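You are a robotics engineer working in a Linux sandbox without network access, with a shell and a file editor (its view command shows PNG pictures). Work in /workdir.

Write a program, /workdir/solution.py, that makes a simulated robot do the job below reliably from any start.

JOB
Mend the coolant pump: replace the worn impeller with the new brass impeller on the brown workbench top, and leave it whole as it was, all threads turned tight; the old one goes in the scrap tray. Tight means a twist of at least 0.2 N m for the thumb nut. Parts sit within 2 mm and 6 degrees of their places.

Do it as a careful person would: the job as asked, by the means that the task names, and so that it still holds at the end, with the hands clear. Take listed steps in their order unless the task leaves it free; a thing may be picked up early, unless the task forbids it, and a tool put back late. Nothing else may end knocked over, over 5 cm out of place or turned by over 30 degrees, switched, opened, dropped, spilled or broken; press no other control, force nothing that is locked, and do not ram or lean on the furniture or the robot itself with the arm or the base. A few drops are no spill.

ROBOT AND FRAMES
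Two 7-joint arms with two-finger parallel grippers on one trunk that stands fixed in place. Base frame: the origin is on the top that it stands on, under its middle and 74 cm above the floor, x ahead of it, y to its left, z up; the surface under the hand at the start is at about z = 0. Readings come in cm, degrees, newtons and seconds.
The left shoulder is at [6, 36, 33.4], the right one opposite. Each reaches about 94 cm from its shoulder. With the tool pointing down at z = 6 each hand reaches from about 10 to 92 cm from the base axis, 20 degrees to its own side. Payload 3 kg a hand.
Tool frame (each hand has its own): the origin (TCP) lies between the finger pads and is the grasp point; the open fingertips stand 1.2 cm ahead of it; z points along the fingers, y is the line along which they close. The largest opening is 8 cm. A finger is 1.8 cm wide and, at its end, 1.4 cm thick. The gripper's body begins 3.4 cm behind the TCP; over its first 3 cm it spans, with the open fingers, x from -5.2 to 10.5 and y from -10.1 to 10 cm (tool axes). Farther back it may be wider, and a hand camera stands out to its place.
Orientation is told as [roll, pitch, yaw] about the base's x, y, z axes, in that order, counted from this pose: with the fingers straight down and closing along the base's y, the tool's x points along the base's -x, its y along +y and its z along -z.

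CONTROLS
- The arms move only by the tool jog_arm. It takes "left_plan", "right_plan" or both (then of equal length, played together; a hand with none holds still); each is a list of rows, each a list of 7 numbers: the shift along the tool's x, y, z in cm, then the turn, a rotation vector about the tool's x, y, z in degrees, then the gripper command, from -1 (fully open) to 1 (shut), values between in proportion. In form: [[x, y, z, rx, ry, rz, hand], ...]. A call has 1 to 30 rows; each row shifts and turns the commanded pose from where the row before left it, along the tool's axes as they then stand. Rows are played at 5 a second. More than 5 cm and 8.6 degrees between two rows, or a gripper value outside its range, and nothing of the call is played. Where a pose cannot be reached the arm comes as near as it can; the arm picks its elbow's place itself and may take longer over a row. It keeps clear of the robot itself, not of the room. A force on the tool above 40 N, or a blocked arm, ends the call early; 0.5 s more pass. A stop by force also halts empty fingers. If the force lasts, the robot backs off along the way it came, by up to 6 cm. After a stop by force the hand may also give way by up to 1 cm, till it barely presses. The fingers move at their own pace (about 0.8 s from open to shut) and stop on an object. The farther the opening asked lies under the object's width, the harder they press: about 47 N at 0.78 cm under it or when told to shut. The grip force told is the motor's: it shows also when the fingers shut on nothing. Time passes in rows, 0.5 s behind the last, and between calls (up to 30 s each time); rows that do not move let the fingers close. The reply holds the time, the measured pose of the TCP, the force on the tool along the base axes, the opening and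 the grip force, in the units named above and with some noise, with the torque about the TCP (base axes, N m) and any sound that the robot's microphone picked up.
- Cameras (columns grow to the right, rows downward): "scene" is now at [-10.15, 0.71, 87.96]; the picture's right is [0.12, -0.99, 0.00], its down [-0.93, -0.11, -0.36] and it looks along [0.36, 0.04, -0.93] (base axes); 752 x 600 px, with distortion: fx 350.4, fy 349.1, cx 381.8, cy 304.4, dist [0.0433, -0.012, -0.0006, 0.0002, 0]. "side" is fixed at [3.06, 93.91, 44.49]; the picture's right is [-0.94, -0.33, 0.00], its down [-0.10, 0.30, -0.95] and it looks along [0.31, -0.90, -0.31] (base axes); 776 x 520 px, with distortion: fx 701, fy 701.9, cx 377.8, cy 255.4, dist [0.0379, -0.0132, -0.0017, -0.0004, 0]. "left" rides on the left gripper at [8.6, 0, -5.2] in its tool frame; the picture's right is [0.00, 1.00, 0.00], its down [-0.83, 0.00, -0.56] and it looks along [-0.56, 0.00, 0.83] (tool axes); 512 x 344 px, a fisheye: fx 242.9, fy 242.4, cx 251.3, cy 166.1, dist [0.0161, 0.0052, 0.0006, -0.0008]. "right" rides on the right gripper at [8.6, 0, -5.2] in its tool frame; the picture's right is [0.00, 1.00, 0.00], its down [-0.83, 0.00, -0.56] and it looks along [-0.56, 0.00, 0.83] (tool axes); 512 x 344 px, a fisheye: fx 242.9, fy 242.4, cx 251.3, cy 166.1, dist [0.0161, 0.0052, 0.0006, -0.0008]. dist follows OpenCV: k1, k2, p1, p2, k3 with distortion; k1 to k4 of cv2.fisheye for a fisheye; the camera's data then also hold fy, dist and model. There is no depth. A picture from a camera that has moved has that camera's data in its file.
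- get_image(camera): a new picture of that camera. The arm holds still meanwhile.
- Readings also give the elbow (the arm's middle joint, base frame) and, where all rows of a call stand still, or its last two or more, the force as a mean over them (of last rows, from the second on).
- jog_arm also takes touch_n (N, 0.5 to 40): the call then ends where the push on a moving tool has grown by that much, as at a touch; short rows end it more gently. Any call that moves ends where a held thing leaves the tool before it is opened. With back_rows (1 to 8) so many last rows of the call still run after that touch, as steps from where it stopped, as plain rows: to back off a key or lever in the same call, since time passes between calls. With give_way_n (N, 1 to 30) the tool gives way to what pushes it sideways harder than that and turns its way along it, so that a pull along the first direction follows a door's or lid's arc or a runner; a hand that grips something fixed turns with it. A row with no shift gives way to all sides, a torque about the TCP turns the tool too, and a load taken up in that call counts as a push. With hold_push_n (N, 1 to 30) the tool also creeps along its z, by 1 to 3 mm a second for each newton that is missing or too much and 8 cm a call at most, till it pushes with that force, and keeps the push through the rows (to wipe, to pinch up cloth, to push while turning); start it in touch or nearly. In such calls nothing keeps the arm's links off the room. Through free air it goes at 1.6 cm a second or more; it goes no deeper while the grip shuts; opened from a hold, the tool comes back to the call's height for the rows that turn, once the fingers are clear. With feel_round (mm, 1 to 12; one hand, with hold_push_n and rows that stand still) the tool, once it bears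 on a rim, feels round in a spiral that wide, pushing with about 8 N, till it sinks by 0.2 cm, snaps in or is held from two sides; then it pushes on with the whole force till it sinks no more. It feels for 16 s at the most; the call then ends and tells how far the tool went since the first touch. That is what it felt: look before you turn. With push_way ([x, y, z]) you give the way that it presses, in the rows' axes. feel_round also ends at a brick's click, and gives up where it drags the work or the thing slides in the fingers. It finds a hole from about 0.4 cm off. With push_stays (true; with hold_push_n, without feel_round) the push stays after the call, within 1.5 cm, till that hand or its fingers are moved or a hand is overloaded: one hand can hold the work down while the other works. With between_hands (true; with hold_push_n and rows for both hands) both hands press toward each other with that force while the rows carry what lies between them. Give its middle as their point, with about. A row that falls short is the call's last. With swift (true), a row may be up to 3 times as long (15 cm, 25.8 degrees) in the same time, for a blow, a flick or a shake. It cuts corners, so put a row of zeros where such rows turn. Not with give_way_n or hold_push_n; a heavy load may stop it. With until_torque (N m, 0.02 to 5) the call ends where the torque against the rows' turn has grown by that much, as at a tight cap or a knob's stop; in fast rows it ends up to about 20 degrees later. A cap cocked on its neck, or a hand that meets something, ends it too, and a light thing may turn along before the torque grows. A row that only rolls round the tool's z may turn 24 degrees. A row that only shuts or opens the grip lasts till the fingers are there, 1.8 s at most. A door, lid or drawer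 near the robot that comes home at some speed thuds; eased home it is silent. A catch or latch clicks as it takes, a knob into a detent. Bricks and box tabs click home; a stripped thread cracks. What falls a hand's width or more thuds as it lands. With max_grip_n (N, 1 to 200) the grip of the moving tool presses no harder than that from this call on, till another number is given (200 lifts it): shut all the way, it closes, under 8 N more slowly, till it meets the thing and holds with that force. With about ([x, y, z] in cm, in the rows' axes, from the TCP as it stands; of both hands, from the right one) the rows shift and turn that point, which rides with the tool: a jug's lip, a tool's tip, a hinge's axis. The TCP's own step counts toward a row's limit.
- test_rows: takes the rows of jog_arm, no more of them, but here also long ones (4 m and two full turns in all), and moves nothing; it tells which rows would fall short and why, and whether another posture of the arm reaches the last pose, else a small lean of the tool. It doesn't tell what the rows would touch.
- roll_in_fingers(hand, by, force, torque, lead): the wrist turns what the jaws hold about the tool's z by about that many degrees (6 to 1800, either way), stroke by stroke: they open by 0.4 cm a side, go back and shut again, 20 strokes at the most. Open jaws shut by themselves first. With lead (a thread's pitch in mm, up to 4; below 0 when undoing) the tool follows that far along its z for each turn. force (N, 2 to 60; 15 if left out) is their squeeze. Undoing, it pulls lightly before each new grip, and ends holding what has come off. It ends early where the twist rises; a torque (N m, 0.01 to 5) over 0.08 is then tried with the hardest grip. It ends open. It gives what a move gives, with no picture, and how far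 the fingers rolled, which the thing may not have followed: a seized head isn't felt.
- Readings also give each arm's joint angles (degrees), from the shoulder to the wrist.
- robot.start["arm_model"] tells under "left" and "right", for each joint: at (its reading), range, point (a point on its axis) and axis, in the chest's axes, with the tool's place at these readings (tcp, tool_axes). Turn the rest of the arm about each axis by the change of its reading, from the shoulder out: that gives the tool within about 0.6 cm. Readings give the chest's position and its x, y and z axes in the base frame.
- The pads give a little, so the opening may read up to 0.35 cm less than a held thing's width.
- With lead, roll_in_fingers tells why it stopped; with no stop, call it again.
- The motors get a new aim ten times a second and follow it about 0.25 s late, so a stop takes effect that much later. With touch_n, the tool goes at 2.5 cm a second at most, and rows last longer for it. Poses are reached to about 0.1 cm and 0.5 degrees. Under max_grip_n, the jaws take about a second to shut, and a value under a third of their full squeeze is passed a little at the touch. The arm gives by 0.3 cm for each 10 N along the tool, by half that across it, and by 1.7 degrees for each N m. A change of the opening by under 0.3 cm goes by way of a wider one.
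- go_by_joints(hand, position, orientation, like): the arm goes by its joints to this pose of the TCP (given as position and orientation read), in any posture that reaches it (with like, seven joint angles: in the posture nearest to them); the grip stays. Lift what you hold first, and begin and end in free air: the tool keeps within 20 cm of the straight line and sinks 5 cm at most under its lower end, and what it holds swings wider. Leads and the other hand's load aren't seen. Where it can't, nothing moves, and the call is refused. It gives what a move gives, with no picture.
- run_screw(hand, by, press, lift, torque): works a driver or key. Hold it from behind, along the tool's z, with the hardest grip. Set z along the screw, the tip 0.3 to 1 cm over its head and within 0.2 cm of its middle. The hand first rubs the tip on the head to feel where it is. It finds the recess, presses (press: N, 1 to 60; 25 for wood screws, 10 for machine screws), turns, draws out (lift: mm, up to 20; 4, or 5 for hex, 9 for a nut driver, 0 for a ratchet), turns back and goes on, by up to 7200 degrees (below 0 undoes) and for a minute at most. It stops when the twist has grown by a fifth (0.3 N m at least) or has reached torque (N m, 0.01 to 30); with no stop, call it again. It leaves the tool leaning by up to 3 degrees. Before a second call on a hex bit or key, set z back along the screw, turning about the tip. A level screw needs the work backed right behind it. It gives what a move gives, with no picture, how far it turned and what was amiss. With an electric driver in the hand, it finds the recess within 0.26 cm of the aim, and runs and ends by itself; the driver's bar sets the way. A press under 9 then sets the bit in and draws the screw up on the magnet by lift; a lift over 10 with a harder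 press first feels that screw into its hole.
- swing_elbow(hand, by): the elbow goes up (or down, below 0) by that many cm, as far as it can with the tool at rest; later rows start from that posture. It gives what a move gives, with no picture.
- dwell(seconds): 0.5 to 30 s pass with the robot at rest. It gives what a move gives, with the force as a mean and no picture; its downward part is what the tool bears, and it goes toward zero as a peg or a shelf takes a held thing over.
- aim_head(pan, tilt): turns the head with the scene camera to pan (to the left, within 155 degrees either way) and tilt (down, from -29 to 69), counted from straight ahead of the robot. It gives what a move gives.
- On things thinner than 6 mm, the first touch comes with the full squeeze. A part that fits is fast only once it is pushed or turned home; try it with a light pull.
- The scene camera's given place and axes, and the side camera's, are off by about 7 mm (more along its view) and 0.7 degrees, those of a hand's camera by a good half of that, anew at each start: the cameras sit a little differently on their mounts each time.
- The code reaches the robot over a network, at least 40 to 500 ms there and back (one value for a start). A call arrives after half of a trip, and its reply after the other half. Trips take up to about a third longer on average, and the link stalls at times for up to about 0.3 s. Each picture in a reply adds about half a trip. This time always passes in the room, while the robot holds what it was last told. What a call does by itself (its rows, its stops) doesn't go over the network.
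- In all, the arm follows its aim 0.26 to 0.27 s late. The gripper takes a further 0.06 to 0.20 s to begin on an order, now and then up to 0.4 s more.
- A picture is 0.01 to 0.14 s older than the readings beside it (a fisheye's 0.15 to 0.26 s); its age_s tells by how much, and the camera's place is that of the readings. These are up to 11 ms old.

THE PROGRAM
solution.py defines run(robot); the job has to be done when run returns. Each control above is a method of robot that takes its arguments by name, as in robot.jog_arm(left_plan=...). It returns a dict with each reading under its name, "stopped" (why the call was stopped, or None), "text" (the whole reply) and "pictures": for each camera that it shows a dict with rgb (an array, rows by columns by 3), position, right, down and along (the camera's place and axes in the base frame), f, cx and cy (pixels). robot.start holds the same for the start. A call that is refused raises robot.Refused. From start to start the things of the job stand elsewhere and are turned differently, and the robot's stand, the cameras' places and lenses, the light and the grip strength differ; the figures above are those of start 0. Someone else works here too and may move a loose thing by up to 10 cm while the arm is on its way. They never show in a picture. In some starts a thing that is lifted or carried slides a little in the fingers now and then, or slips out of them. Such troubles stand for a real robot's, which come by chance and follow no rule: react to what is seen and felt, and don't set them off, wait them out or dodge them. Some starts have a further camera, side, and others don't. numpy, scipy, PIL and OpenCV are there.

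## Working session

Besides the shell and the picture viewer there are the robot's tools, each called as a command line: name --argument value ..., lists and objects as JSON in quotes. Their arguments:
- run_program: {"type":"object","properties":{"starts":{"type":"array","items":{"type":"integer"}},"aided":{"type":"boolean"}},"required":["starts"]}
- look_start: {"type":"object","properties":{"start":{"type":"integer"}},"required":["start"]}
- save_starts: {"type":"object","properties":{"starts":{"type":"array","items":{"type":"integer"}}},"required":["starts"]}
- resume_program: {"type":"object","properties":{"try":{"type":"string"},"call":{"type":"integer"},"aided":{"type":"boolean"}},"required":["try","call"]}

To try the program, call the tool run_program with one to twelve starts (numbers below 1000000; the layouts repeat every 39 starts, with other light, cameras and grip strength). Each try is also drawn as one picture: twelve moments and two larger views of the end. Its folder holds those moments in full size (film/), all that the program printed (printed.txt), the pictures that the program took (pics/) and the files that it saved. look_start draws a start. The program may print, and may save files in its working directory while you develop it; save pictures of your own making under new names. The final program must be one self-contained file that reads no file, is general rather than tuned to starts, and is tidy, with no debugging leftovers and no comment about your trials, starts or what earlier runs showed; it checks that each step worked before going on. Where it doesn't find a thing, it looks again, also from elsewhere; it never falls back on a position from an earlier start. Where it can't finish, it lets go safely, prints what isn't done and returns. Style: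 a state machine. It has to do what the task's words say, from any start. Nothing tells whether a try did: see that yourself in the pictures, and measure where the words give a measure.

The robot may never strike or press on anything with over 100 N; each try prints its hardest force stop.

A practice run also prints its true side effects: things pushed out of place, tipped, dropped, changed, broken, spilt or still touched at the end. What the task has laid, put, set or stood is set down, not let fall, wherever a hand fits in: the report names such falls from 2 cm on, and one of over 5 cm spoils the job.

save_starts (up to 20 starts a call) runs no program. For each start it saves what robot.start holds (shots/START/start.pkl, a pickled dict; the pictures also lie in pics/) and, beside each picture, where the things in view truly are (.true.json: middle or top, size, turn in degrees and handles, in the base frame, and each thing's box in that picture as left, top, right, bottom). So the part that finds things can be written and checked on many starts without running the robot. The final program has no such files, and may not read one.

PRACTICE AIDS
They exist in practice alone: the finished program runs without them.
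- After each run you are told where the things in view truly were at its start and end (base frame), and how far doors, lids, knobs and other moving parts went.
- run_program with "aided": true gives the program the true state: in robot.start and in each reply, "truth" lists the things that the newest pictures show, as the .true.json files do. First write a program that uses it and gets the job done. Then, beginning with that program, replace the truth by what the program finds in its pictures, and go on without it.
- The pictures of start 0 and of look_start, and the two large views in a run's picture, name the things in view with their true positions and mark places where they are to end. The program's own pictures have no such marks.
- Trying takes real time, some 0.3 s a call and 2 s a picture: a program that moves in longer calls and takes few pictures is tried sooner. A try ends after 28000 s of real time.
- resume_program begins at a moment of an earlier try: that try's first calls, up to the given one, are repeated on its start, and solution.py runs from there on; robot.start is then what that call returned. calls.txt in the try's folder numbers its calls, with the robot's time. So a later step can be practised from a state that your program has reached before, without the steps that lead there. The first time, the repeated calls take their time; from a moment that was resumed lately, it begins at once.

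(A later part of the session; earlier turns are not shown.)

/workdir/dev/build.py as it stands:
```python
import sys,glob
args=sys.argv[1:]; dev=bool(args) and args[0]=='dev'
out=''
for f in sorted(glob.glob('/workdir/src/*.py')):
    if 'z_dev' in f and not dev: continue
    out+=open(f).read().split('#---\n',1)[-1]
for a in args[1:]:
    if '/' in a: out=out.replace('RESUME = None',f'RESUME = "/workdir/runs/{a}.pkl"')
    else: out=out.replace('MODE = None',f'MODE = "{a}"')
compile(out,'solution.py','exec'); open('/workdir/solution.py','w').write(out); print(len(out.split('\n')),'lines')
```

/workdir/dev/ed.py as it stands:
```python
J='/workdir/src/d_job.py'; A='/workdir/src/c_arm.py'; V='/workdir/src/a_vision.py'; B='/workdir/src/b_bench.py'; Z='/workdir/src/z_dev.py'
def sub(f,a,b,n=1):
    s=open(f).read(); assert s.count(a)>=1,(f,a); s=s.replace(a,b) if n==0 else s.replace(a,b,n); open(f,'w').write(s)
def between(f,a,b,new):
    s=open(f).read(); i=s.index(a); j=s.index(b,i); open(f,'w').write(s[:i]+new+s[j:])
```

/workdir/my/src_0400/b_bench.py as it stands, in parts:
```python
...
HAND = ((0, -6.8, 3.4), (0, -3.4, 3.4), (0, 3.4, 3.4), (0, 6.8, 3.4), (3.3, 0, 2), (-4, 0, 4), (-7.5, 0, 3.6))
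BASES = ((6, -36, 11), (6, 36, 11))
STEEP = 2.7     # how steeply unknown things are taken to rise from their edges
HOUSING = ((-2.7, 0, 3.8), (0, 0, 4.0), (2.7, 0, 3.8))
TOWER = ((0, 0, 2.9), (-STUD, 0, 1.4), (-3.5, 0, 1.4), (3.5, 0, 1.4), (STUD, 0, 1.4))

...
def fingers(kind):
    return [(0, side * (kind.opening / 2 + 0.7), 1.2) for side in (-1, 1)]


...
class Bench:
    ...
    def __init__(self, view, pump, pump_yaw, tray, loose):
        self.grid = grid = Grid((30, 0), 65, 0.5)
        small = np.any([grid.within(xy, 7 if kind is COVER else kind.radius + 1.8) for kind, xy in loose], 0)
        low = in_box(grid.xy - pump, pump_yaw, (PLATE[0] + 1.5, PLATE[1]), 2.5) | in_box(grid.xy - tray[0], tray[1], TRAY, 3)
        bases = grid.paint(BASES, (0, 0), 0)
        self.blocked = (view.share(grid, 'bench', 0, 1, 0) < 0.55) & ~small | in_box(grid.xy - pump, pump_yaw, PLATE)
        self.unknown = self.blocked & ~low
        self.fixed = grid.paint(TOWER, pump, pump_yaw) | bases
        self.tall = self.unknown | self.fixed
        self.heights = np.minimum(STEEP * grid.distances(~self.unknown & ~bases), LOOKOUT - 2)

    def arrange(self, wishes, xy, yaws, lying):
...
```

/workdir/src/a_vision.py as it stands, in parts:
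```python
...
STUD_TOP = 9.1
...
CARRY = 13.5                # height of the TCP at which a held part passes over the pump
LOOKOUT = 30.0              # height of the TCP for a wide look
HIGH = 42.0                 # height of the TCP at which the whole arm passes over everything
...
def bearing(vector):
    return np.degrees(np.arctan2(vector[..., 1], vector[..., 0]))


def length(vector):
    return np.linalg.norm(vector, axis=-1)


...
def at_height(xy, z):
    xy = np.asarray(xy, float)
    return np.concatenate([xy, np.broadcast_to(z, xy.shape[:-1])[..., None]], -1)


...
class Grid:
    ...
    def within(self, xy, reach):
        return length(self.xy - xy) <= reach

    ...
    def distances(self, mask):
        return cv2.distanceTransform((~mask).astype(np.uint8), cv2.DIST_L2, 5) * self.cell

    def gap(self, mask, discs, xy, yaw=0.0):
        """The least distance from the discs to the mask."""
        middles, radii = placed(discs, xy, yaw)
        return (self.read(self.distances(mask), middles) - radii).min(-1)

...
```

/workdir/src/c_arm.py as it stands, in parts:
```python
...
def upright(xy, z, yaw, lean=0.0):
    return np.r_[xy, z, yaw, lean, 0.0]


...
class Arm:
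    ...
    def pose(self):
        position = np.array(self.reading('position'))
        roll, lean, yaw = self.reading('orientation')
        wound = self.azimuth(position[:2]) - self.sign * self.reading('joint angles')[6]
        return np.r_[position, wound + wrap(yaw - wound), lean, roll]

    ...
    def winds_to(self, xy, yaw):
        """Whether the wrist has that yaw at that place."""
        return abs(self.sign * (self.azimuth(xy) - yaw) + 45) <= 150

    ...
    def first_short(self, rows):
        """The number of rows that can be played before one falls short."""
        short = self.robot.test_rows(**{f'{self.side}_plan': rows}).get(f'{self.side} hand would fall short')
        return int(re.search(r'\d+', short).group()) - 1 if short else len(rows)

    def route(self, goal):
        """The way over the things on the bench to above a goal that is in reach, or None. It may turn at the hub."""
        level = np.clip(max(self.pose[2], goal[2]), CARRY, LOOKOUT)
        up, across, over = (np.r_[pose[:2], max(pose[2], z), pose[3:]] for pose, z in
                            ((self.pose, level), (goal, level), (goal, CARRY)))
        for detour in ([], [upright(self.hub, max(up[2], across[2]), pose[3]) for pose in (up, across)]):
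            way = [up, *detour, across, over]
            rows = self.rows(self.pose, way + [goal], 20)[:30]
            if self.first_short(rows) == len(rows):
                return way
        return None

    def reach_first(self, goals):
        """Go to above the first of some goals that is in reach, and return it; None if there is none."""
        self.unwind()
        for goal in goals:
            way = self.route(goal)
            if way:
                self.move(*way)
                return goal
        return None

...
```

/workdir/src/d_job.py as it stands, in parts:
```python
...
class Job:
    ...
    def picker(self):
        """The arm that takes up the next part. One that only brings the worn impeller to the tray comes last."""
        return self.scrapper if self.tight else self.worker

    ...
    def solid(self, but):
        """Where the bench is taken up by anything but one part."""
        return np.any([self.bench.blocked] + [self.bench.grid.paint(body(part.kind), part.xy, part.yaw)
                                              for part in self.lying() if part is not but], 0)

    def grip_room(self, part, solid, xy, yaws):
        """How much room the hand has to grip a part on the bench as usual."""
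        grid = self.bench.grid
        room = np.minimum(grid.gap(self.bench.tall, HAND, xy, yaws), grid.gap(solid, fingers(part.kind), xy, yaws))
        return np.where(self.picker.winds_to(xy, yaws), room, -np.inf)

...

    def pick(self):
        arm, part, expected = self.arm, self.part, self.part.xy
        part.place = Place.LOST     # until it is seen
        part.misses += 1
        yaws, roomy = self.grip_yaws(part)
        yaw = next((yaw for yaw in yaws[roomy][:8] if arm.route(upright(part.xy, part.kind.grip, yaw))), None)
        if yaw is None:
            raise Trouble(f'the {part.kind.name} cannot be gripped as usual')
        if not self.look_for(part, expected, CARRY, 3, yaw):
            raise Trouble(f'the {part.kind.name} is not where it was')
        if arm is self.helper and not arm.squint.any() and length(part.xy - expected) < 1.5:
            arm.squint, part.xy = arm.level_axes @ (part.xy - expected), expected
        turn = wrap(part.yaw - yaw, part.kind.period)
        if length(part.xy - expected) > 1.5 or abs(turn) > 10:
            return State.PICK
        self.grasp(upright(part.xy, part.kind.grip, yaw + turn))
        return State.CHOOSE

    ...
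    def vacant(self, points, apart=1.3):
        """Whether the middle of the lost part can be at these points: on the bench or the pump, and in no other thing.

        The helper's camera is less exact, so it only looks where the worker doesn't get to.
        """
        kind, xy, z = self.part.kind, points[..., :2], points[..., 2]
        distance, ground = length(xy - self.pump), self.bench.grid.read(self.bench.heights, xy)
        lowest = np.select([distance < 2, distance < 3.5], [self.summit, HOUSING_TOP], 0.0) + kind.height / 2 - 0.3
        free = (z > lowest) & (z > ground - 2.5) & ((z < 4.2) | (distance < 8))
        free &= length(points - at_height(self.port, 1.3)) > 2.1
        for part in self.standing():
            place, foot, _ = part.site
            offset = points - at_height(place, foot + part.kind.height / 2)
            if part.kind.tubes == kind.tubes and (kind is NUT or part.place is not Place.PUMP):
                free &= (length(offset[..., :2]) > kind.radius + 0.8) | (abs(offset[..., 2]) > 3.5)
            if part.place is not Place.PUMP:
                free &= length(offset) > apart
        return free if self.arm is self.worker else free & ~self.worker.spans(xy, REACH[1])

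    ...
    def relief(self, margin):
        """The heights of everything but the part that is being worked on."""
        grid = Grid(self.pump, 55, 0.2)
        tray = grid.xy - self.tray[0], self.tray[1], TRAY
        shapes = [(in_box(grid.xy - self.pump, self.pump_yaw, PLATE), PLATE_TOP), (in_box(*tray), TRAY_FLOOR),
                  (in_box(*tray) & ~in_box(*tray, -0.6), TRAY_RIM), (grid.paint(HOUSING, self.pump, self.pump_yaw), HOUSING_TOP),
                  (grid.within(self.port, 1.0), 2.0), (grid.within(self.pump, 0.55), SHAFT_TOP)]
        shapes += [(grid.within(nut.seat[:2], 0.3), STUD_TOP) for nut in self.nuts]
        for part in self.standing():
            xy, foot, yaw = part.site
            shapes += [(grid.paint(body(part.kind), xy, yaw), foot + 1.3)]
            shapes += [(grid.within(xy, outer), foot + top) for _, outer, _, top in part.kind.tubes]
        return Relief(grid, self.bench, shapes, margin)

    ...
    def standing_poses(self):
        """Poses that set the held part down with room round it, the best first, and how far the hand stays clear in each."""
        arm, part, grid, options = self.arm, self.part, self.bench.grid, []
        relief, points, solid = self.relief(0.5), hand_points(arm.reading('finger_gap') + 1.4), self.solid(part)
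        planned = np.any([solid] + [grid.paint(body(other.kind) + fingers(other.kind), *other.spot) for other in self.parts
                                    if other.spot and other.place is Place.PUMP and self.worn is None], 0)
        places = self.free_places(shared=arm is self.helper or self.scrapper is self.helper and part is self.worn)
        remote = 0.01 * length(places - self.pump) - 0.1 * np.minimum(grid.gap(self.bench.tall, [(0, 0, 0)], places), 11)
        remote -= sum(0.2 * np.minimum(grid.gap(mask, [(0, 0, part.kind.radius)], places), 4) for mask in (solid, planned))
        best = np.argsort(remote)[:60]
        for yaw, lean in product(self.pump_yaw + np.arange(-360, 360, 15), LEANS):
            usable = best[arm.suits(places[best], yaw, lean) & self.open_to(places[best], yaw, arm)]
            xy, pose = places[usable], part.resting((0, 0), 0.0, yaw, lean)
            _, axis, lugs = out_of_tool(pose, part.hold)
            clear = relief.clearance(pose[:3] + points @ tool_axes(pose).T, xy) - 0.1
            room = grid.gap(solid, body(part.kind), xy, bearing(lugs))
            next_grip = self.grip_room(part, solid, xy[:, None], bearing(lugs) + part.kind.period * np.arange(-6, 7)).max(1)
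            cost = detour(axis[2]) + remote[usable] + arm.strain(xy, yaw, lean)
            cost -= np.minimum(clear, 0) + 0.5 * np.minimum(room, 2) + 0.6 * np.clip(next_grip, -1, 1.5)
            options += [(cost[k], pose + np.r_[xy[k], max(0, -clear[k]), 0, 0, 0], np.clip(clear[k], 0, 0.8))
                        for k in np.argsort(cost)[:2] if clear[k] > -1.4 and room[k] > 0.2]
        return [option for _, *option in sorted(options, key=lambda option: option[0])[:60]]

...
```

View /workdir/runs/034_start53/film.png

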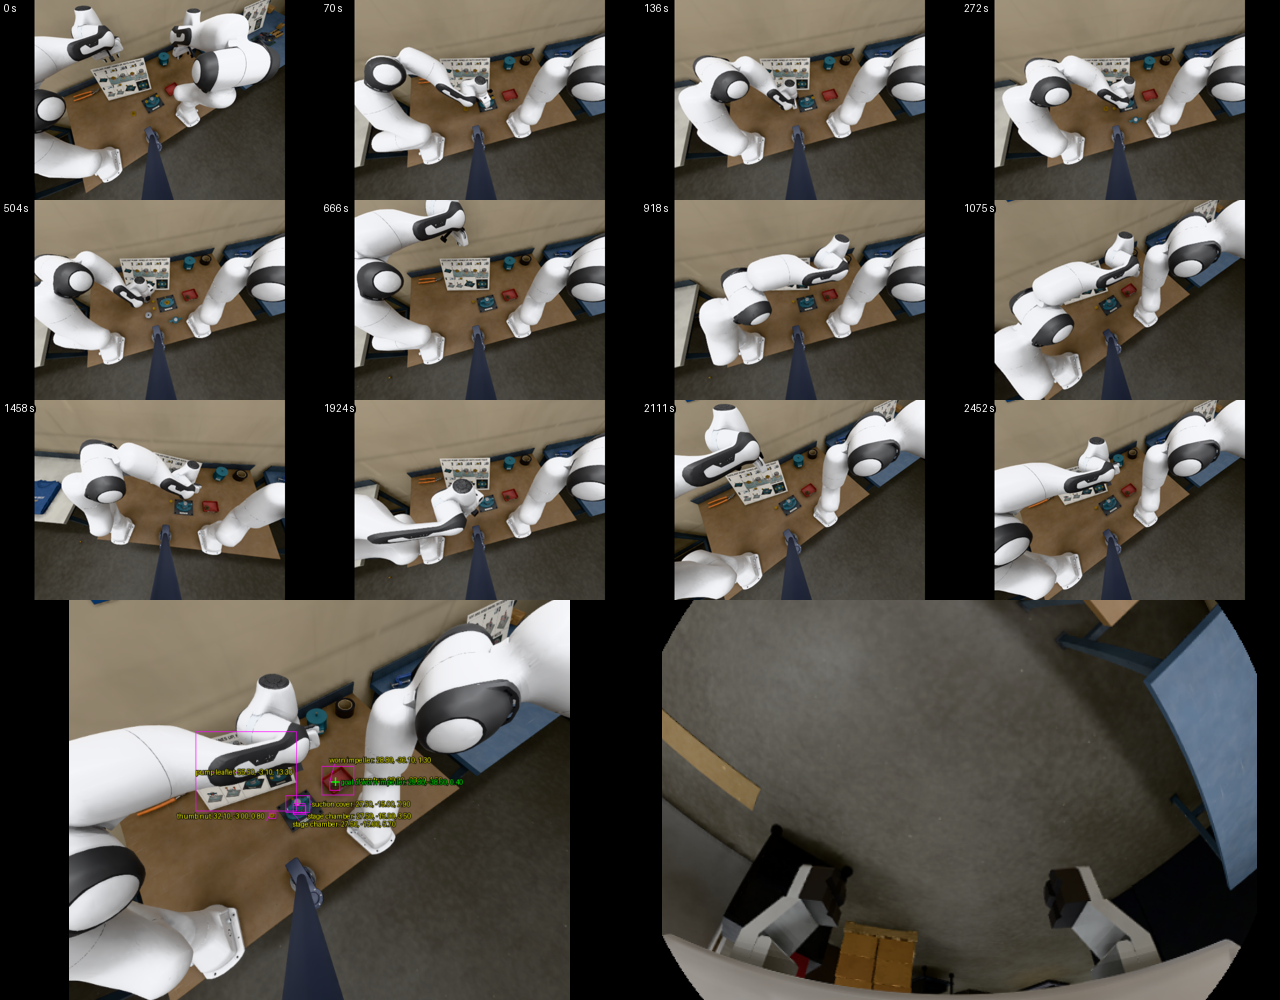

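```bash
cd /workdir; cp -r src my/src_0510; cd dev; cat > e1.py <<'EOF'
from ed import *
between(A,"    def route(self, goal):","    def reach_first",'''    def route(self, goal):
        """The way over the things on the bench to above a goal that is in reach, or None.

        Where there is no room for it on the straight way, the hand turns and rises at the hub.
        """
        level = np.clip(max(self.pose[2], goal[2]), CARRY, LOOKOUT)
        out, up, across, over = (np.r_[pose[:2], max(pose[2], z), pose[3:]] for pose, z in
                                 ((self.pose, CARRY), (self.pose, level), (goal, level), (goal, CARRY)))
        turned = upright(self.hub, max(up[2], across[2]), across[3])
        ways = [[up], [up, upright(self.hub, turned[2], up[3]), turned]]
        if out[2] < up[2] - 1:
            ways.append([out, upright(self.hub, out[2], out[3]), turned])
        for way in ways:
            rows = self.rows(self.pose, way + [across, over, goal], 20)[:30]
            if self.first_short(rows) == len(rows):
                return way + [across, over]
        return None

''')
sub(B,"BASES = ((6, -36, 11), (6, 36, 11))\n","BASES = ((6, -36, 11), (6, 36, 11))\nPOST = ((3.5, HIGH), (5.8, 2.0))    # radius and height of the robot's post and of its foot\nSHADE = 11.5                        # up to this far from its middle, the post hides the bench from the head\n")
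sub(B,"        self.heights = np.minimum(STEEP * grid.distances(~self.unknown & ~bases), LOOKOUT - 2)\n",
"""        self.foreign = self.tall & ~grid.within((0, 0), SHADE)
        self.heights = np.minimum(STEEP * grid.distances(~(self.unknown & self.foreign | bases)), LOOKOUT - 2)
""")
between(J,"    def grip_room(self","    def pick(self)",'''    def grip_room(self, part, tall, solid, xy, yaws):
        """How much room the hand has to grip a part on the bench as usual."""
        grid = self.bench.grid
        room = np.minimum(grid.gap(tall, HAND, xy, yaws), grid.gap(solid, fingers(part.kind), xy, yaws))
        return np.where(self.picker.winds_to(xy, yaws), room, -np.inf)

    def grip_yaws(self, part):
        """The yaws at which a part on the bench can be gripped, the best first, and whether the hand has room there.

        The robot keeps clear of its post by itself.
        """
        yaws = part.yaw + part.kind.period * np.arange(-12, 13)
        room, leeway = (self.grip_room(part, tall, self.solid(part), part.xy, yaws)
                        for tall in (self.bench.tall, self.bench.foreign))
        order = np.argsort(0.001 * abs(yaws - part.yaw) - np.minimum(room, 0.7))
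        return yaws[order], leeway[order] > -0.5

''')
sub(J,"            next_grip = self.grip_room(part, solid, xy[:, None], bearing(lugs) + part.kind.period * np.arange(-6, 7)).max(1)\n",
"""            next_yaws = bearing(lugs) + part.kind.period * np.arange(-6, 7)
            next_grip = self.grip_room(part, self.bench.tall, solid, xy[:, None], next_yaws).max(1)
""")
sub(J,"        shapes += [(grid.within(nut.seat[:2], 0.3), STUD_TOP) for nut in self.nuts]\n",
"""        shapes += [(grid.within(nut.seat[:2], 0.3), STUD_TOP) for nut in self.nuts]
        shapes += [(grid.within((0, 0), radius), top) for radius, top in POST]
""")
EOF
PYTHONPATH=.:$PYTHONPATH python e1.py; cd ..; python dev/build.py dev; grep -n "heights" src/*.py
```

```text
1909 lines
src/a_vision.py:350:    """Points on the edges of the pump's plate and nuts as seen from eye: places, heights and outward ways."""
src/a_vision.py:357:    heights = np.where(((eye[:2] - points) * ways).sum(-1) > 0, 0.0, PLATE_TOP)
src/a_vision.py:358:    heights[len(sides):] = NUT_SEAT + NUT.height
src/a_vision.py:359:    return points, heights, ways
src/a_vision.py:503:    heights = np.r_[np.arange(0.3, 3, 0.6), np.arange(3.5, 12, 1.0)]
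src/a_vision.py:504:    scores = np.array([agreed(z) for z in heights])
src/a_vision.py:505:    points = np.array([at_height(grid.xy, z) for z in np.maximum(heights, kind.height / 2 + 0.3)])
src/b_bench.py:51:        self.heights = np.minimum(STEEP * grid.distances(~(self.unknown & self.foreign | bases)), LOOKOUT - 2)
src/b_bench.py:91:        self.grid, self.heights = grid, bench.grid.read(bench.heights, grid.xy)
src/b_bench.py:93:            self.heights = np.maximum(self.heights, np.float32(top) * (grid.distances(mask) <= margin))
src/b_bench.py:97:        return (points[:, 2] - self.grid.read(self.heights, np.asarray(places)[..., None, :] + points[:, :2])).min(-1)
src/d_job.py:632:        distance, ground = length(xy - self.pump), self.bench.grid.read(self.bench.heights, xy)
src/d_job.py:710:        """The heights of everything but the part that is being worked on."""
```

```bash
cd /workdir/dev; cat > e1.py <<'EOF'
from ed import *
sub(J,"        free &= length(points - at_height(self.port, 1.3)) > 2.1\n","        free &= (length(points - at_height(self.port, 1.3)) > 2.1) & (length(xy) > POST[-1][0])\n")
EOF
PYTHONPATH=.:$PYTHONPATH python e1.py; cd ..; python dev/build.py dev
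```

```text
1909 lines
```

run_program --starts '[13,59,60,61,62,63,64,65,66,67,69,70]' --aided true

```text
start 13: the program ran to its end; ended at 1064 s after 532 calls; force stops 0; side effects: none; picture: runs/035_start13/film.png
truly, at the start (base frame, cm): brass impeller middle [9.9, 0.1, 0.9], turned 84.0 degrees; stage chamber middle [22.5, -20.0, 3.5], turned -90.0 degrees; stage chamber middle [22.5, -20.0, 5.6], turned -90.0 degrees; suction cover middle [22.5, -20.0, 7.9], turned -90.0 degrees; thumb nut middle [22.5, -14.8, 8.7], turned -90.0 degrees; thumb nut middle [22.5, -25.2, 8.7], turned -90.0 degrees; scrap top [24.6, -38.9, 0.4], turned -79.0 degrees; pump leaflet middle [55.6, -16.4, 13.3], turned -104.0 degrees; scrap tray middle [24.6, -38.9, 1.5], turned -79.0 degrees; electric motor middle [59.5, -54.8, 5.6], turned -110.0 degrees; water pump pliers middle [62.9, 29.9, 0.8], turned -98.0 degrees
truly, at the end (base frame, cm): brass impeller middle [22.5, -20.0, 3.1], turned 150.0 degrees; stage chamber middle [22.5, -20.0, 3.5], turned -89.0 degrees; stage chamber middle [22.5, -20.0, 5.6], turned -89.0 degrees; suction cover middle [22.5, -20.0, 7.9], turned -91.0 degrees; thumb nut middle [22.5, -14.8, 8.7], turned -67.0 degrees; thumb nut middle [22.5, -25.2, 8.7], turned -66.0 degrees; worn impeller middle [24.2, -36.4, 1.3], turned 177.0 degrees; scrap top [24.7, -39.0, 0.4], turned -79.0 degrees
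pick: the left hand does not get to [  10.    0.   14. -191.]
The pump is mended, and the worn impeller lies in the scrap tray.

start 59: the program ran to its end; ended at 1209 s after 597 calls; force stops 0; side effects: none; picture: runs/035_start59/film.png
truly, at the start (base frame, cm): brass impeller middle [24.1, 2.1, 0.9], turned -92.0 degrees; stage chamber middle [27.5, -15.0, 3.5], turned -90.0 degrees; stage chamber middle [27.5, -15.0, 5.6], turned -90.0 degrees; suction cover middle [27.5, -15.0, 7.9], turned -90.0 degrees; thumb nut middle [27.5, -9.8, 8.7], turned -90.0 degrees; thumb nut middle [27.5, -20.2, 8.7], turned -90.0 degrees; scrap top [36.4, -34.8, 0.4], turned -76.0 degrees; pump leaflet middle [61.2, -9.7, 13.3], turned -86.0 degrees; scrap tray middle [36.4, -34.8, 1.5], turned -76.0 degrees; electric motor middle [64.5, -49.8, 5.6], turned -110.0 degrees
truly, at the end (base frame, cm): brass impeller middle [27.5, -15.0, 3.1], turned 150.0 degrees; stage chamber middle [27.5, -15.0, 3.5], turned -90.0 degrees; stage chamber middle [27.5, -15.0, 5.6], turned -89.0 degrees; suction cover middle [27.5, -15.0, 7.9], turned 89.0 degrees; thumb nut middle [27.5, -9.8, 8.7], turned -25.0 degrees; thumb nut middle [27.5, -20.2, 8.7], turned -58.0 degrees; worn impeller middle [35.4, -32.6, 1.3], turned -62.0 degrees; scrap top [36.4, -34.8, 0.4], turned -76.0 degrees
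park: the part has left the fingers
pick: the cover cannot be gripped as usual
fit: the part has left the fingers
The pump is mended, and the worn impeller lies in the scrap tray.

start 60: the program ran to its end; ended at 945 s after 476 calls; force stops 0; side effects: none; picture: runs/035_start60/film.png
truly, at the start (base frame, cm): brass impeller middle [37.9, -0.8, 0.9], turned -111.0 degrees; stage chamber middle [27.5, -25.0, 3.5], turned -90.0 degrees; stage chamber middle [27.5, -25.0, 5.6], turned -90.0 degrees; suction cover middle [27.5, -25.0, 7.9], turned -90.0 degrees; thumb nut middle [27.5, -19.8, 8.7], turned -90.0 degrees; thumb nut middle [27.5, -30.2, 8.7], turned -90.0 degrees; scrap top [28.3, -49.3, 0.4], turned -82.0 degrees; pump leaflet middle [60.8, -27.4, 13.3], turned -75.0 degrees; scrap tray middle [28.3, -49.3, 1.5], turned -82.0 degrees; electric motor middle [64.5, -59.8, 5.6], turned -110.0 degrees
truly, at the end (base frame, cm): brass impeller middle [27.5, -25.0, 3.1], turned 149.0 degrees; stage chamber middle [27.5, -25.0, 3.4], turned -90.0 degrees; stage chamber middle [27.5, -25.0, 5.6], turned -91.0 degrees; suction cover middle [27.6, -25.0, 7.9], turned -90.0 degrees; thumb nut middle [27.5, -19.8, 8.7], turned -63.0 degrees; thumb nut middle [27.5, -30.2, 8.7], turned -65.0 degrees; worn impeller middle [29.8, -51.7, 1.3], turned -26.0 degrees; scrap top [28.3, -49.4, 0.4], turned -82.0 degrees
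The pump is mended, and the worn impeller lies in the scrap tray.

start 61: the program ran to its end; ended at 900 s after 449 calls; force stops 0; side effects: none; picture: runs/035_start61/film.png
truly, at the start (base frame, cm): brass impeller middle [26.5, 9.5, 0.9], turned 18.0 degrees; stage chamber middle [27.5, -15.0, 3.5], turned -90.0 degrees; stage chamber middle [27.5, -15.0, 5.6], turned -90.0 degrees; suction cover middle [27.5, -15.0, 7.9], turned -90.0 degrees; thumb nut middle [27.5, -9.8, 8.7], turned -90.0 degrees; thumb nut middle [27.5, -20.2, 8.7], turned -90.0 degrees; scrap top [35.5, -34.4, 0.4], turned -89.0 degrees; pump leaflet middle [58.8, -16.1, 13.3], turned -89.0 degrees; electric motor middle [64.5, -49.8, 5.6], turned -110.0 degrees; scrap tray middle [35.5, -34.4, 1.5], turned -89.0 degrees
truly, at the end (base frame, cm): brass impeller middle [27.5, -15.0, 3.1], turned -91.0 degrees; stage chamber middle [27.5, -15.0, 3.5], turned -90.0 degrees; stage chamber middle [27.5, -14.9, 5.6], turned -90.0 degrees; suction cover middle [27.5, -14.9, 7.9], turned -90.0 degrees; thumb nut middle [27.5, -9.8, 8.7], turned -69.0 degrees; thumb nut middle [27.5, -20.2, 8.6], turned -58.0 degrees; worn impeller middle [34.5, -32.4, 1.3], turned -62.0 degrees; scrap top [35.5, -34.4, 0.4], turned -89.0 degrees
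The pump is mended, and the worn impeller lies in the scrap tray.

start 62: the program ran to its end; ended at 922 s after 424 calls; force stops 0; side effects: none; picture: runs/035_start62/film.png
truly, at the start (base frame, cm): brass impeller middle [29.0, 2.2, 0.9], turned 85.0 degrees; stage chamber middle [27.5, -20.0, 3.5], turned -90.0 degrees; stage chamber middle [27.5, -20.0, 5.6], turned -90.0 degrees; suction cover middle [27.5, -20.0, 7.9], turned -90.0 degrees; thumb nut middle [27.5, -14.8, 8.7], turned -90.0 degrees; thumb nut middle [27.5, -25.2, 8.7], turned -90.0 degrees; scrap top [28.1, -43.7, 0.4], turned -122.0 degrees; pump leaflet middle [58.9, -18.3, 13.3], turned -90.0 degrees; scrap tray middle [28.1, -43.7, 1.5], turned -122.0 degrees; electric motor middle [64.5, -54.8, 5.6], turned -110.0 degrees
truly, at the end (base frame, cm): brass impeller middle [27.5, -20.0, 3.1], turned -30.0 degrees; stage chamber middle [27.5, -20.0, 3.5], turned -90.0 degrees; stage chamber middle [27.5, -20.0, 5.6], turned -90.0 degrees; suction cover middle [27.6, -20.0, 7.9], turned -90.0 degrees; thumb nut middle [27.5, -14.8, 8.7], turned 34.0 degrees; thumb nut middle [27.5, -25.2, 8.7], turned 179.0 degrees; worn impeller middle [28.6, -41.1, 1.3], turned 165.0 degrees; scrap top [28.1, -43.7, 0.4], turned -122.0 degrees
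The pump is mended, and the worn impeller lies in the scrap tray.

start 63: the program ran to its end; ended at 1107 s after 466 calls; force stops 0; side effects: none; picture: runs/035_start63/film.png
truly, at the start (base frame, cm): brass impeller middle [11.0, -20.3, 0.9], turned 155.0 degrees; stage chamber middle [30.0, -19.5, 3.5], turned -45.0 degrees; stage chamber middle [30.0, -19.5, 5.6], turned -45.0 degrees; suction cover middle [30.0, -19.5, 7.9], turned -45.0 degrees; thumb nut middle [26.4, -15.8, 8.7], turned -45.0 degrees; thumb nut middle [33.7, -23.1, 8.7], turned -45.0 degrees; scrap top [48.3, -40.7, 0.4], turned -35.0 degrees; pump leaflet middle [52.9, 4.4, 13.3], turned -28.0 degrees; scrap tray middle [48.3, -40.7, 1.5], turned -35.0 degrees
truly, at the end (base frame, cm): brass impeller middle [30.0, -19.4, 3.1], turned -165.0 degrees; stage chamber middle [30.1, -19.5, 3.4], turned -46.0 degrees; stage chamber middle [30.1, -19.5, 5.6], turned -45.0 degrees; suction cover middle [30.0, -19.4, 7.9], turned -46.0 degrees; thumb nut middle [26.4, -15.8, 8.7], turned 104.0 degrees; thumb nut middle [33.7, -23.1, 8.7], turned -13.0 degrees; worn impeller middle [48.2, -40.6, 1.3], turned 59.0 degrees; scrap top [48.3, -40.7, 0.4], turned -35.0 degrees; pump leaflet middle [52.9, 4.4, 13.3], turned -28.0 degrees
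The pump is mended, and the worn impeller lies in the scrap tray.

start 64: the program ran to its end; ended at 937 s after 438 calls; force stops 0; side effects: none; picture: runs/035_start64/film.png
truly, at the start (base frame, cm): brass impeller middle [25.5, -0.8, 0.9], turned -168.0 degrees; stage chamber middle [27.5, -15.0, 3.5], turned -90.0 degrees; stage chamber middle [27.5, -15.0, 5.6], turned -90.0 degrees; suction cover middle [27.5, -15.0, 7.9], turned -90.0 degrees; thumb nut middle [27.5, -9.8, 8.7], turned -90.0 degrees; thumb nut middle [27.5, -20.2, 8.7], turned -90.0 degrees; scrap top [27.1, -34.2, 0.4], turned -81.0 degrees; pump leaflet middle [59.0, -5.4, 13.3], turned -84.0 degrees; scrap tray middle [27.1, -34.2, 1.5], turned -81.0 degrees; electric motor middle [64.5, -49.8, 5.6], turned -110.0 degrees
truly, at the end (base frame, cm): brass impeller middle [27.5, -15.0, 3.1], turned 90.0 degrees; stage chamber middle [27.5, -15.0, 3.5], turned -90.0 degrees; stage chamber middle [27.5, -15.0, 5.6], turned -91.0 degrees; suction cover middle [27.5, -14.9, 7.9], turned -90.0 degrees; thumb nut middle [27.5, -9.8, 8.7], turned -40.0 degrees; thumb nut middle [27.5, -20.2, 8.6], turned -65.0 degrees; worn impeller middle [27.1, -34.2, 1.3], turned -140.0 degrees; scrap top [27.1, -34.3, 0.4], turned -81.0 degrees
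The pump is mended, and the worn impeller lies in the scrap tray.

start 65: the program ran to its end; ended at 1619 s after 777 calls; force stops 0; side effects: none; picture: runs/035_start65/film.png
truly, at the start (base frame, cm): brass impeller middle [14.8, 4.4, 0.9], turned 141.0 degrees; stage chamber middle [27.5, -15.0, 3.5], turned -90.0 degrees; stage chamber middle [27.5, -15.0, 5.6], turned -90.0 degrees; suction cover middle [27.5, -15.0, 7.9], turned -90.0 degrees; thumb nut middle [27.5, -9.8, 8.7], turned -90.0 degrees; thumb nut middle [27.5, -20.2, 8.7], turned -90.0 degrees; scrap top [31.2, -41.3, 0.4], turned -121.0 degrees; pump leaflet middle [62.4, -15.5, 13.3], turned -102.0 degrees; scrap tray middle [31.2, -41.3, 1.5], turned -121.0 degrees; electric motor middle [64.5, -49.8, 5.6], turned -110.0 degrees
truly, at the end (base frame, cm): brass impeller middle [27.5, -15.0, 3.1], turned 150.0 degrees; stage chamber middle [27.5, -15.0, 3.5], turned -90.0 degrees; stage chamber middle [27.5, -15.0, 5.6], turned -89.0 degrees; suction cover middle [27.5, -15.0, 7.9], turned -91.0 degrees; thumb nut middle [27.5, -9.8, 8.7], turned -13.0 degrees; thumb nut middle [27.5, -20.2, 8.6], turned -55.0 degrees; worn impeller middle [31.5, -38.7, 1.3], turned 173.0 degrees; scrap top [31.2, -41.3, 0.4], turned -121.0 degrees
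park: the part has left the fingers
park: the part has left the fingers
retrieve: the fingers shut to 0.0 cm instead of 5.65 cm
retrieve: the fingers shut to 4.95 cm instead of 5.65 cm
fit: the part has left the fingers
fit: the part has left the fingers
fit: the part has left the fingers
The pump is mended, and the worn impeller lies in the scrap tray.

start 66: the program ran to its end; ended at 601 s after 288 calls; force stops 7, the hardest at 53 N; side effects: none; picture: runs/035_start66/film.png
truly, at the start (base frame, cm): brass impeller middle [16.2, -6.1, 0.9], turned 128.0 degrees; stage chamber middle [30.1, -19.4, 3.5], turned -45.0 degrees; stage chamber middle [30.1, -19.4, 5.6], turned -45.0 degrees; suction cover middle [30.1, -19.4, 7.9], turned -45.0 degrees; thumb nut middle [26.4, -15.8, 8.7], turned -45.0 degrees; thumb nut middle [33.7, -23.1, 8.7], turned -45.0 degrees; scrap top [54.6, -39.8, 0.4], turned -71.0 degrees; pump leaflet middle [44.0, 0.6, 13.3], turned -34.0 degrees; scrap tray middle [54.6, -39.8, 1.5], turned -71.0 degrees; electric motor middle [80.8, -17.9, 5.6], turned -65.0 degrees
truly, at the end (base frame, cm): brass impeller middle [16.2, -6.1, 0.9], turned 128.0 degrees; stage chamber middle [45.0, -18.9, 1.3], turned 81.0 degrees; brass impeller middle [20.1, -2.2, 0.9], turned 65.0 degrees; stage chamber middle [16.9, -23.0, 1.3], turned -70.0 degrees; suction cover middle [16.1, -13.9, 1.3], turned 15.0 degrees; thumb nut middle [22.9, -28.0, 0.8], turned -112.0 degrees; thumb nut middle [15.0, 5.0, 0.8], turned -28.0 degrees; worn impeller middle [30.1, -19.5, 3.1], turned -45.0 degrees; scrap top [54.6, -39.8, 0.4], turned -71.0 degrees; pump leaflet middle [44.0, 0.6, 13.3], turned -34.0 degrees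; scrap tray middle [54.6, -39.8, 1.5], turned -71.0 degrees
park: the part has left the fingers
lift_off: stopped in row 7 (left hand): the force on the tool passed its limit at 48 N (the readings are from after the stop); the commanded pose is now the measured one
park: stopped in row 3 (left hand): the force on the tool passed its limit at 52 N (the readings are from after the stop); the commanded pose is now the measured one
park: stopped in row 3 (left hand): the force on the tool passed its limit at 53 N (the readings are from after the stop); the commanded pose is now the measured one
park: stopped in row 3 (left hand): the force on the tool passed its limit at 44 N (the readings are from after the stop); the commanded pose is now the measured one
park: stopped in row 3 (left hand): the force on the tool passed its limit at 52 N (the readings are from after the stop); the commanded pose is now the measured one
park: stopped in row 3 (left hand): the force on the tool passed its limit at 50 N (the readings are from after the stop); the commanded pose is now the measured one
Not done: the impeller is not on the pump; the chamber is not on the pump; the cover is not on the pump; the thumb nut is not on the pump; the worn impeller is not in the scrap tray; the thumb nuts are not known to be tight.

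start 67: the program ran to its end; ended at 1244 s after 573 calls; force stops 0; side effects: none; picture: runs/035_start67/film.png
truly, at the start (base frame, cm): brass impeller middle [16.7, -4.7, 0.9], turned 6.0 degrees; stage chamber middle [27.5, -15.0, 3.5], turned -90.0 degrees; stage chamber middle [27.5, -15.0, 5.6], turned -90.0 degrees; suction cover middle [27.5, -15.0, 7.9], turned -90.0 degrees; thumb nut middle [27.5, -9.8, 8.7], turned -90.0 degrees; thumb nut middle [27.5, -20.2, 8.7], turned -90.0 degrees; scrap top [24.7, -33.9, 0.4], turned -88.0 degrees; pump leaflet middle [60.4, -12.3, 13.3], turned -105.0 degrees; scrap tray middle [24.7, -33.9, 1.5], turned -88.0 degrees; electric motor middle [64.5, -49.8, 5.6], turned -110.0 degrees
truly, at the end (base frame, cm): brass impeller middle [27.5, -15.0, 3.1], turned -150.0 degrees; stage chamber middle [27.5, -15.0, 3.5], turned -90.0 degrees; stage chamber middle [27.5, -15.0, 5.6], turned -90.0 degrees; suction cover middle [27.5, -15.0, 7.9], turned -91.0 degrees; thumb nut middle [27.5, -9.8, 8.7], turned 42.0 degrees; thumb nut middle [27.5, -20.2, 8.6], turned -124.0 degrees; worn impeller middle [24.7, -33.8, 1.3], turned -139.0 degrees; scrap top [24.8, -33.9, 0.4], turned -88.0 degrees
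fit: the part has left the fingers
fit: the part has left the fingers
pick: the fingers shut to 0.03 cm instead of 1.86 cm
tighten: a thumb nut still turned
The pump is mended, and the worn impeller lies in the scrap tray.

start 69: the program ran to its end; ended at 1029 s after 452 calls; force stops 0; side effects: none; picture: runs/035_start69/film.png
truly, at the start (base frame, cm): brass impeller middle [18.0, 1.4, 0.9], turned 120.0 degrees; stage chamber middle [30.0, -19.5, 3.5], turned -45.0 degrees; stage chamber middle [30.0, -19.5, 5.6], turned -45.0 degrees; suction cover middle [30.0, -19.5, 7.9], turned -45.0 degrees; thumb nut middle [26.4, -15.8, 8.7], turned -45.0 degrees; thumb nut middle [33.7, -23.1, 8.7], turned -45.0 degrees; scrap top [59.5, -30.1, 0.4], turned -40.0 degrees; pump leaflet middle [46.4, 5.0, 13.3], turned -29.0 degrees; scrap tray middle [59.5, -30.1, 1.5], turned -40.0 degrees; electric motor middle [80.8, -17.9, 5.6], turned -65.0 degrees
truly, at the end (base frame, cm): brass impeller middle [30.1, -19.5, 3.1], turned 14.0 degrees; stage chamber middle [30.1, -19.5, 3.4], turned -45.0 degrees; stage chamber middle [30.1, -19.5, 5.6], turned -45.0 degrees; suction cover middle [30.1, -19.5, 7.9], turned -46.0 degrees; thumb nut middle [26.4, -15.8, 8.7], turned -2.0 degrees; thumb nut middle [33.7, -23.1, 8.7], turned -144.0 degrees; worn impeller middle [59.5, -30.3, 1.3], turned 131.0 degrees; scrap top [59.5, -30.1, 0.4], turned -40.0 degrees; pump leaflet middle [46.4, 5.0, 13.3], turned -29.0 degrees; scrap tray middle [59.5, -30.1, 1.5], turned -40.0 degrees
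The pump is mended, and the worn impeller lies in the scrap tray.

start 70: the program ran to its end; ended at 1142 s after 534 calls; force stops 0; side effects: none; picture: runs/035_start70/film.png
truly, at the start (base frame, cm): brass impeller middle [36.4, 3.6, 0.9], turned 63.0 degrees; stage chamber middle [27.5, -15.0, 3.5], turned -90.0 degrees; stage chamber middle [27.5, -15.0, 5.6], turned -90.0 degrees; suction cover middle [27.5, -15.0, 7.9], turned -90.0 degrees; thumb nut middle [27.5, -9.8, 8.7], turned -90.0 degrees; thumb nut middle [27.5, -20.2, 8.7], turned -90.0 degrees; scrap top [32.5, -45.1, 0.4], turned -98.0 degrees; pump leaflet middle [57.4, -12.4, 13.3], turned -87.0 degrees; scrap tray middle [32.5, -45.1, 1.5], turned -98.0 degrees; electric motor middle [64.5, -49.8, 5.6], turned -110.0 degrees
truly, at the end (base frame, cm): brass impeller middle [27.5, -15.0, 3.1], turned -90.0 degrees; stage chamber middle [27.5, -15.0, 3.4], turned -90.0 degrees; stage chamber middle [27.5, -15.0, 5.6], turned -90.0 degrees; suction cover middle [27.6, -15.0, 7.9], turned -90.0 degrees; thumb nut middle [27.5, -9.8, 8.7], turned -72.0 degrees; thumb nut middle [27.5, -20.2, 8.7], turned -43.0 degrees; worn impeller middle [31.8, -42.7, 1.3], turned 173.0 degrees; scrap top [32.4, -45.2, 0.4], turned -98.0 degrees
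fit: the thumb nut stays 0.6 cm above its seat
fit: the thumb nut stays 0.6 cm above its seat
The pump is mended, and the worn impeller lies in the scrap tray.
```

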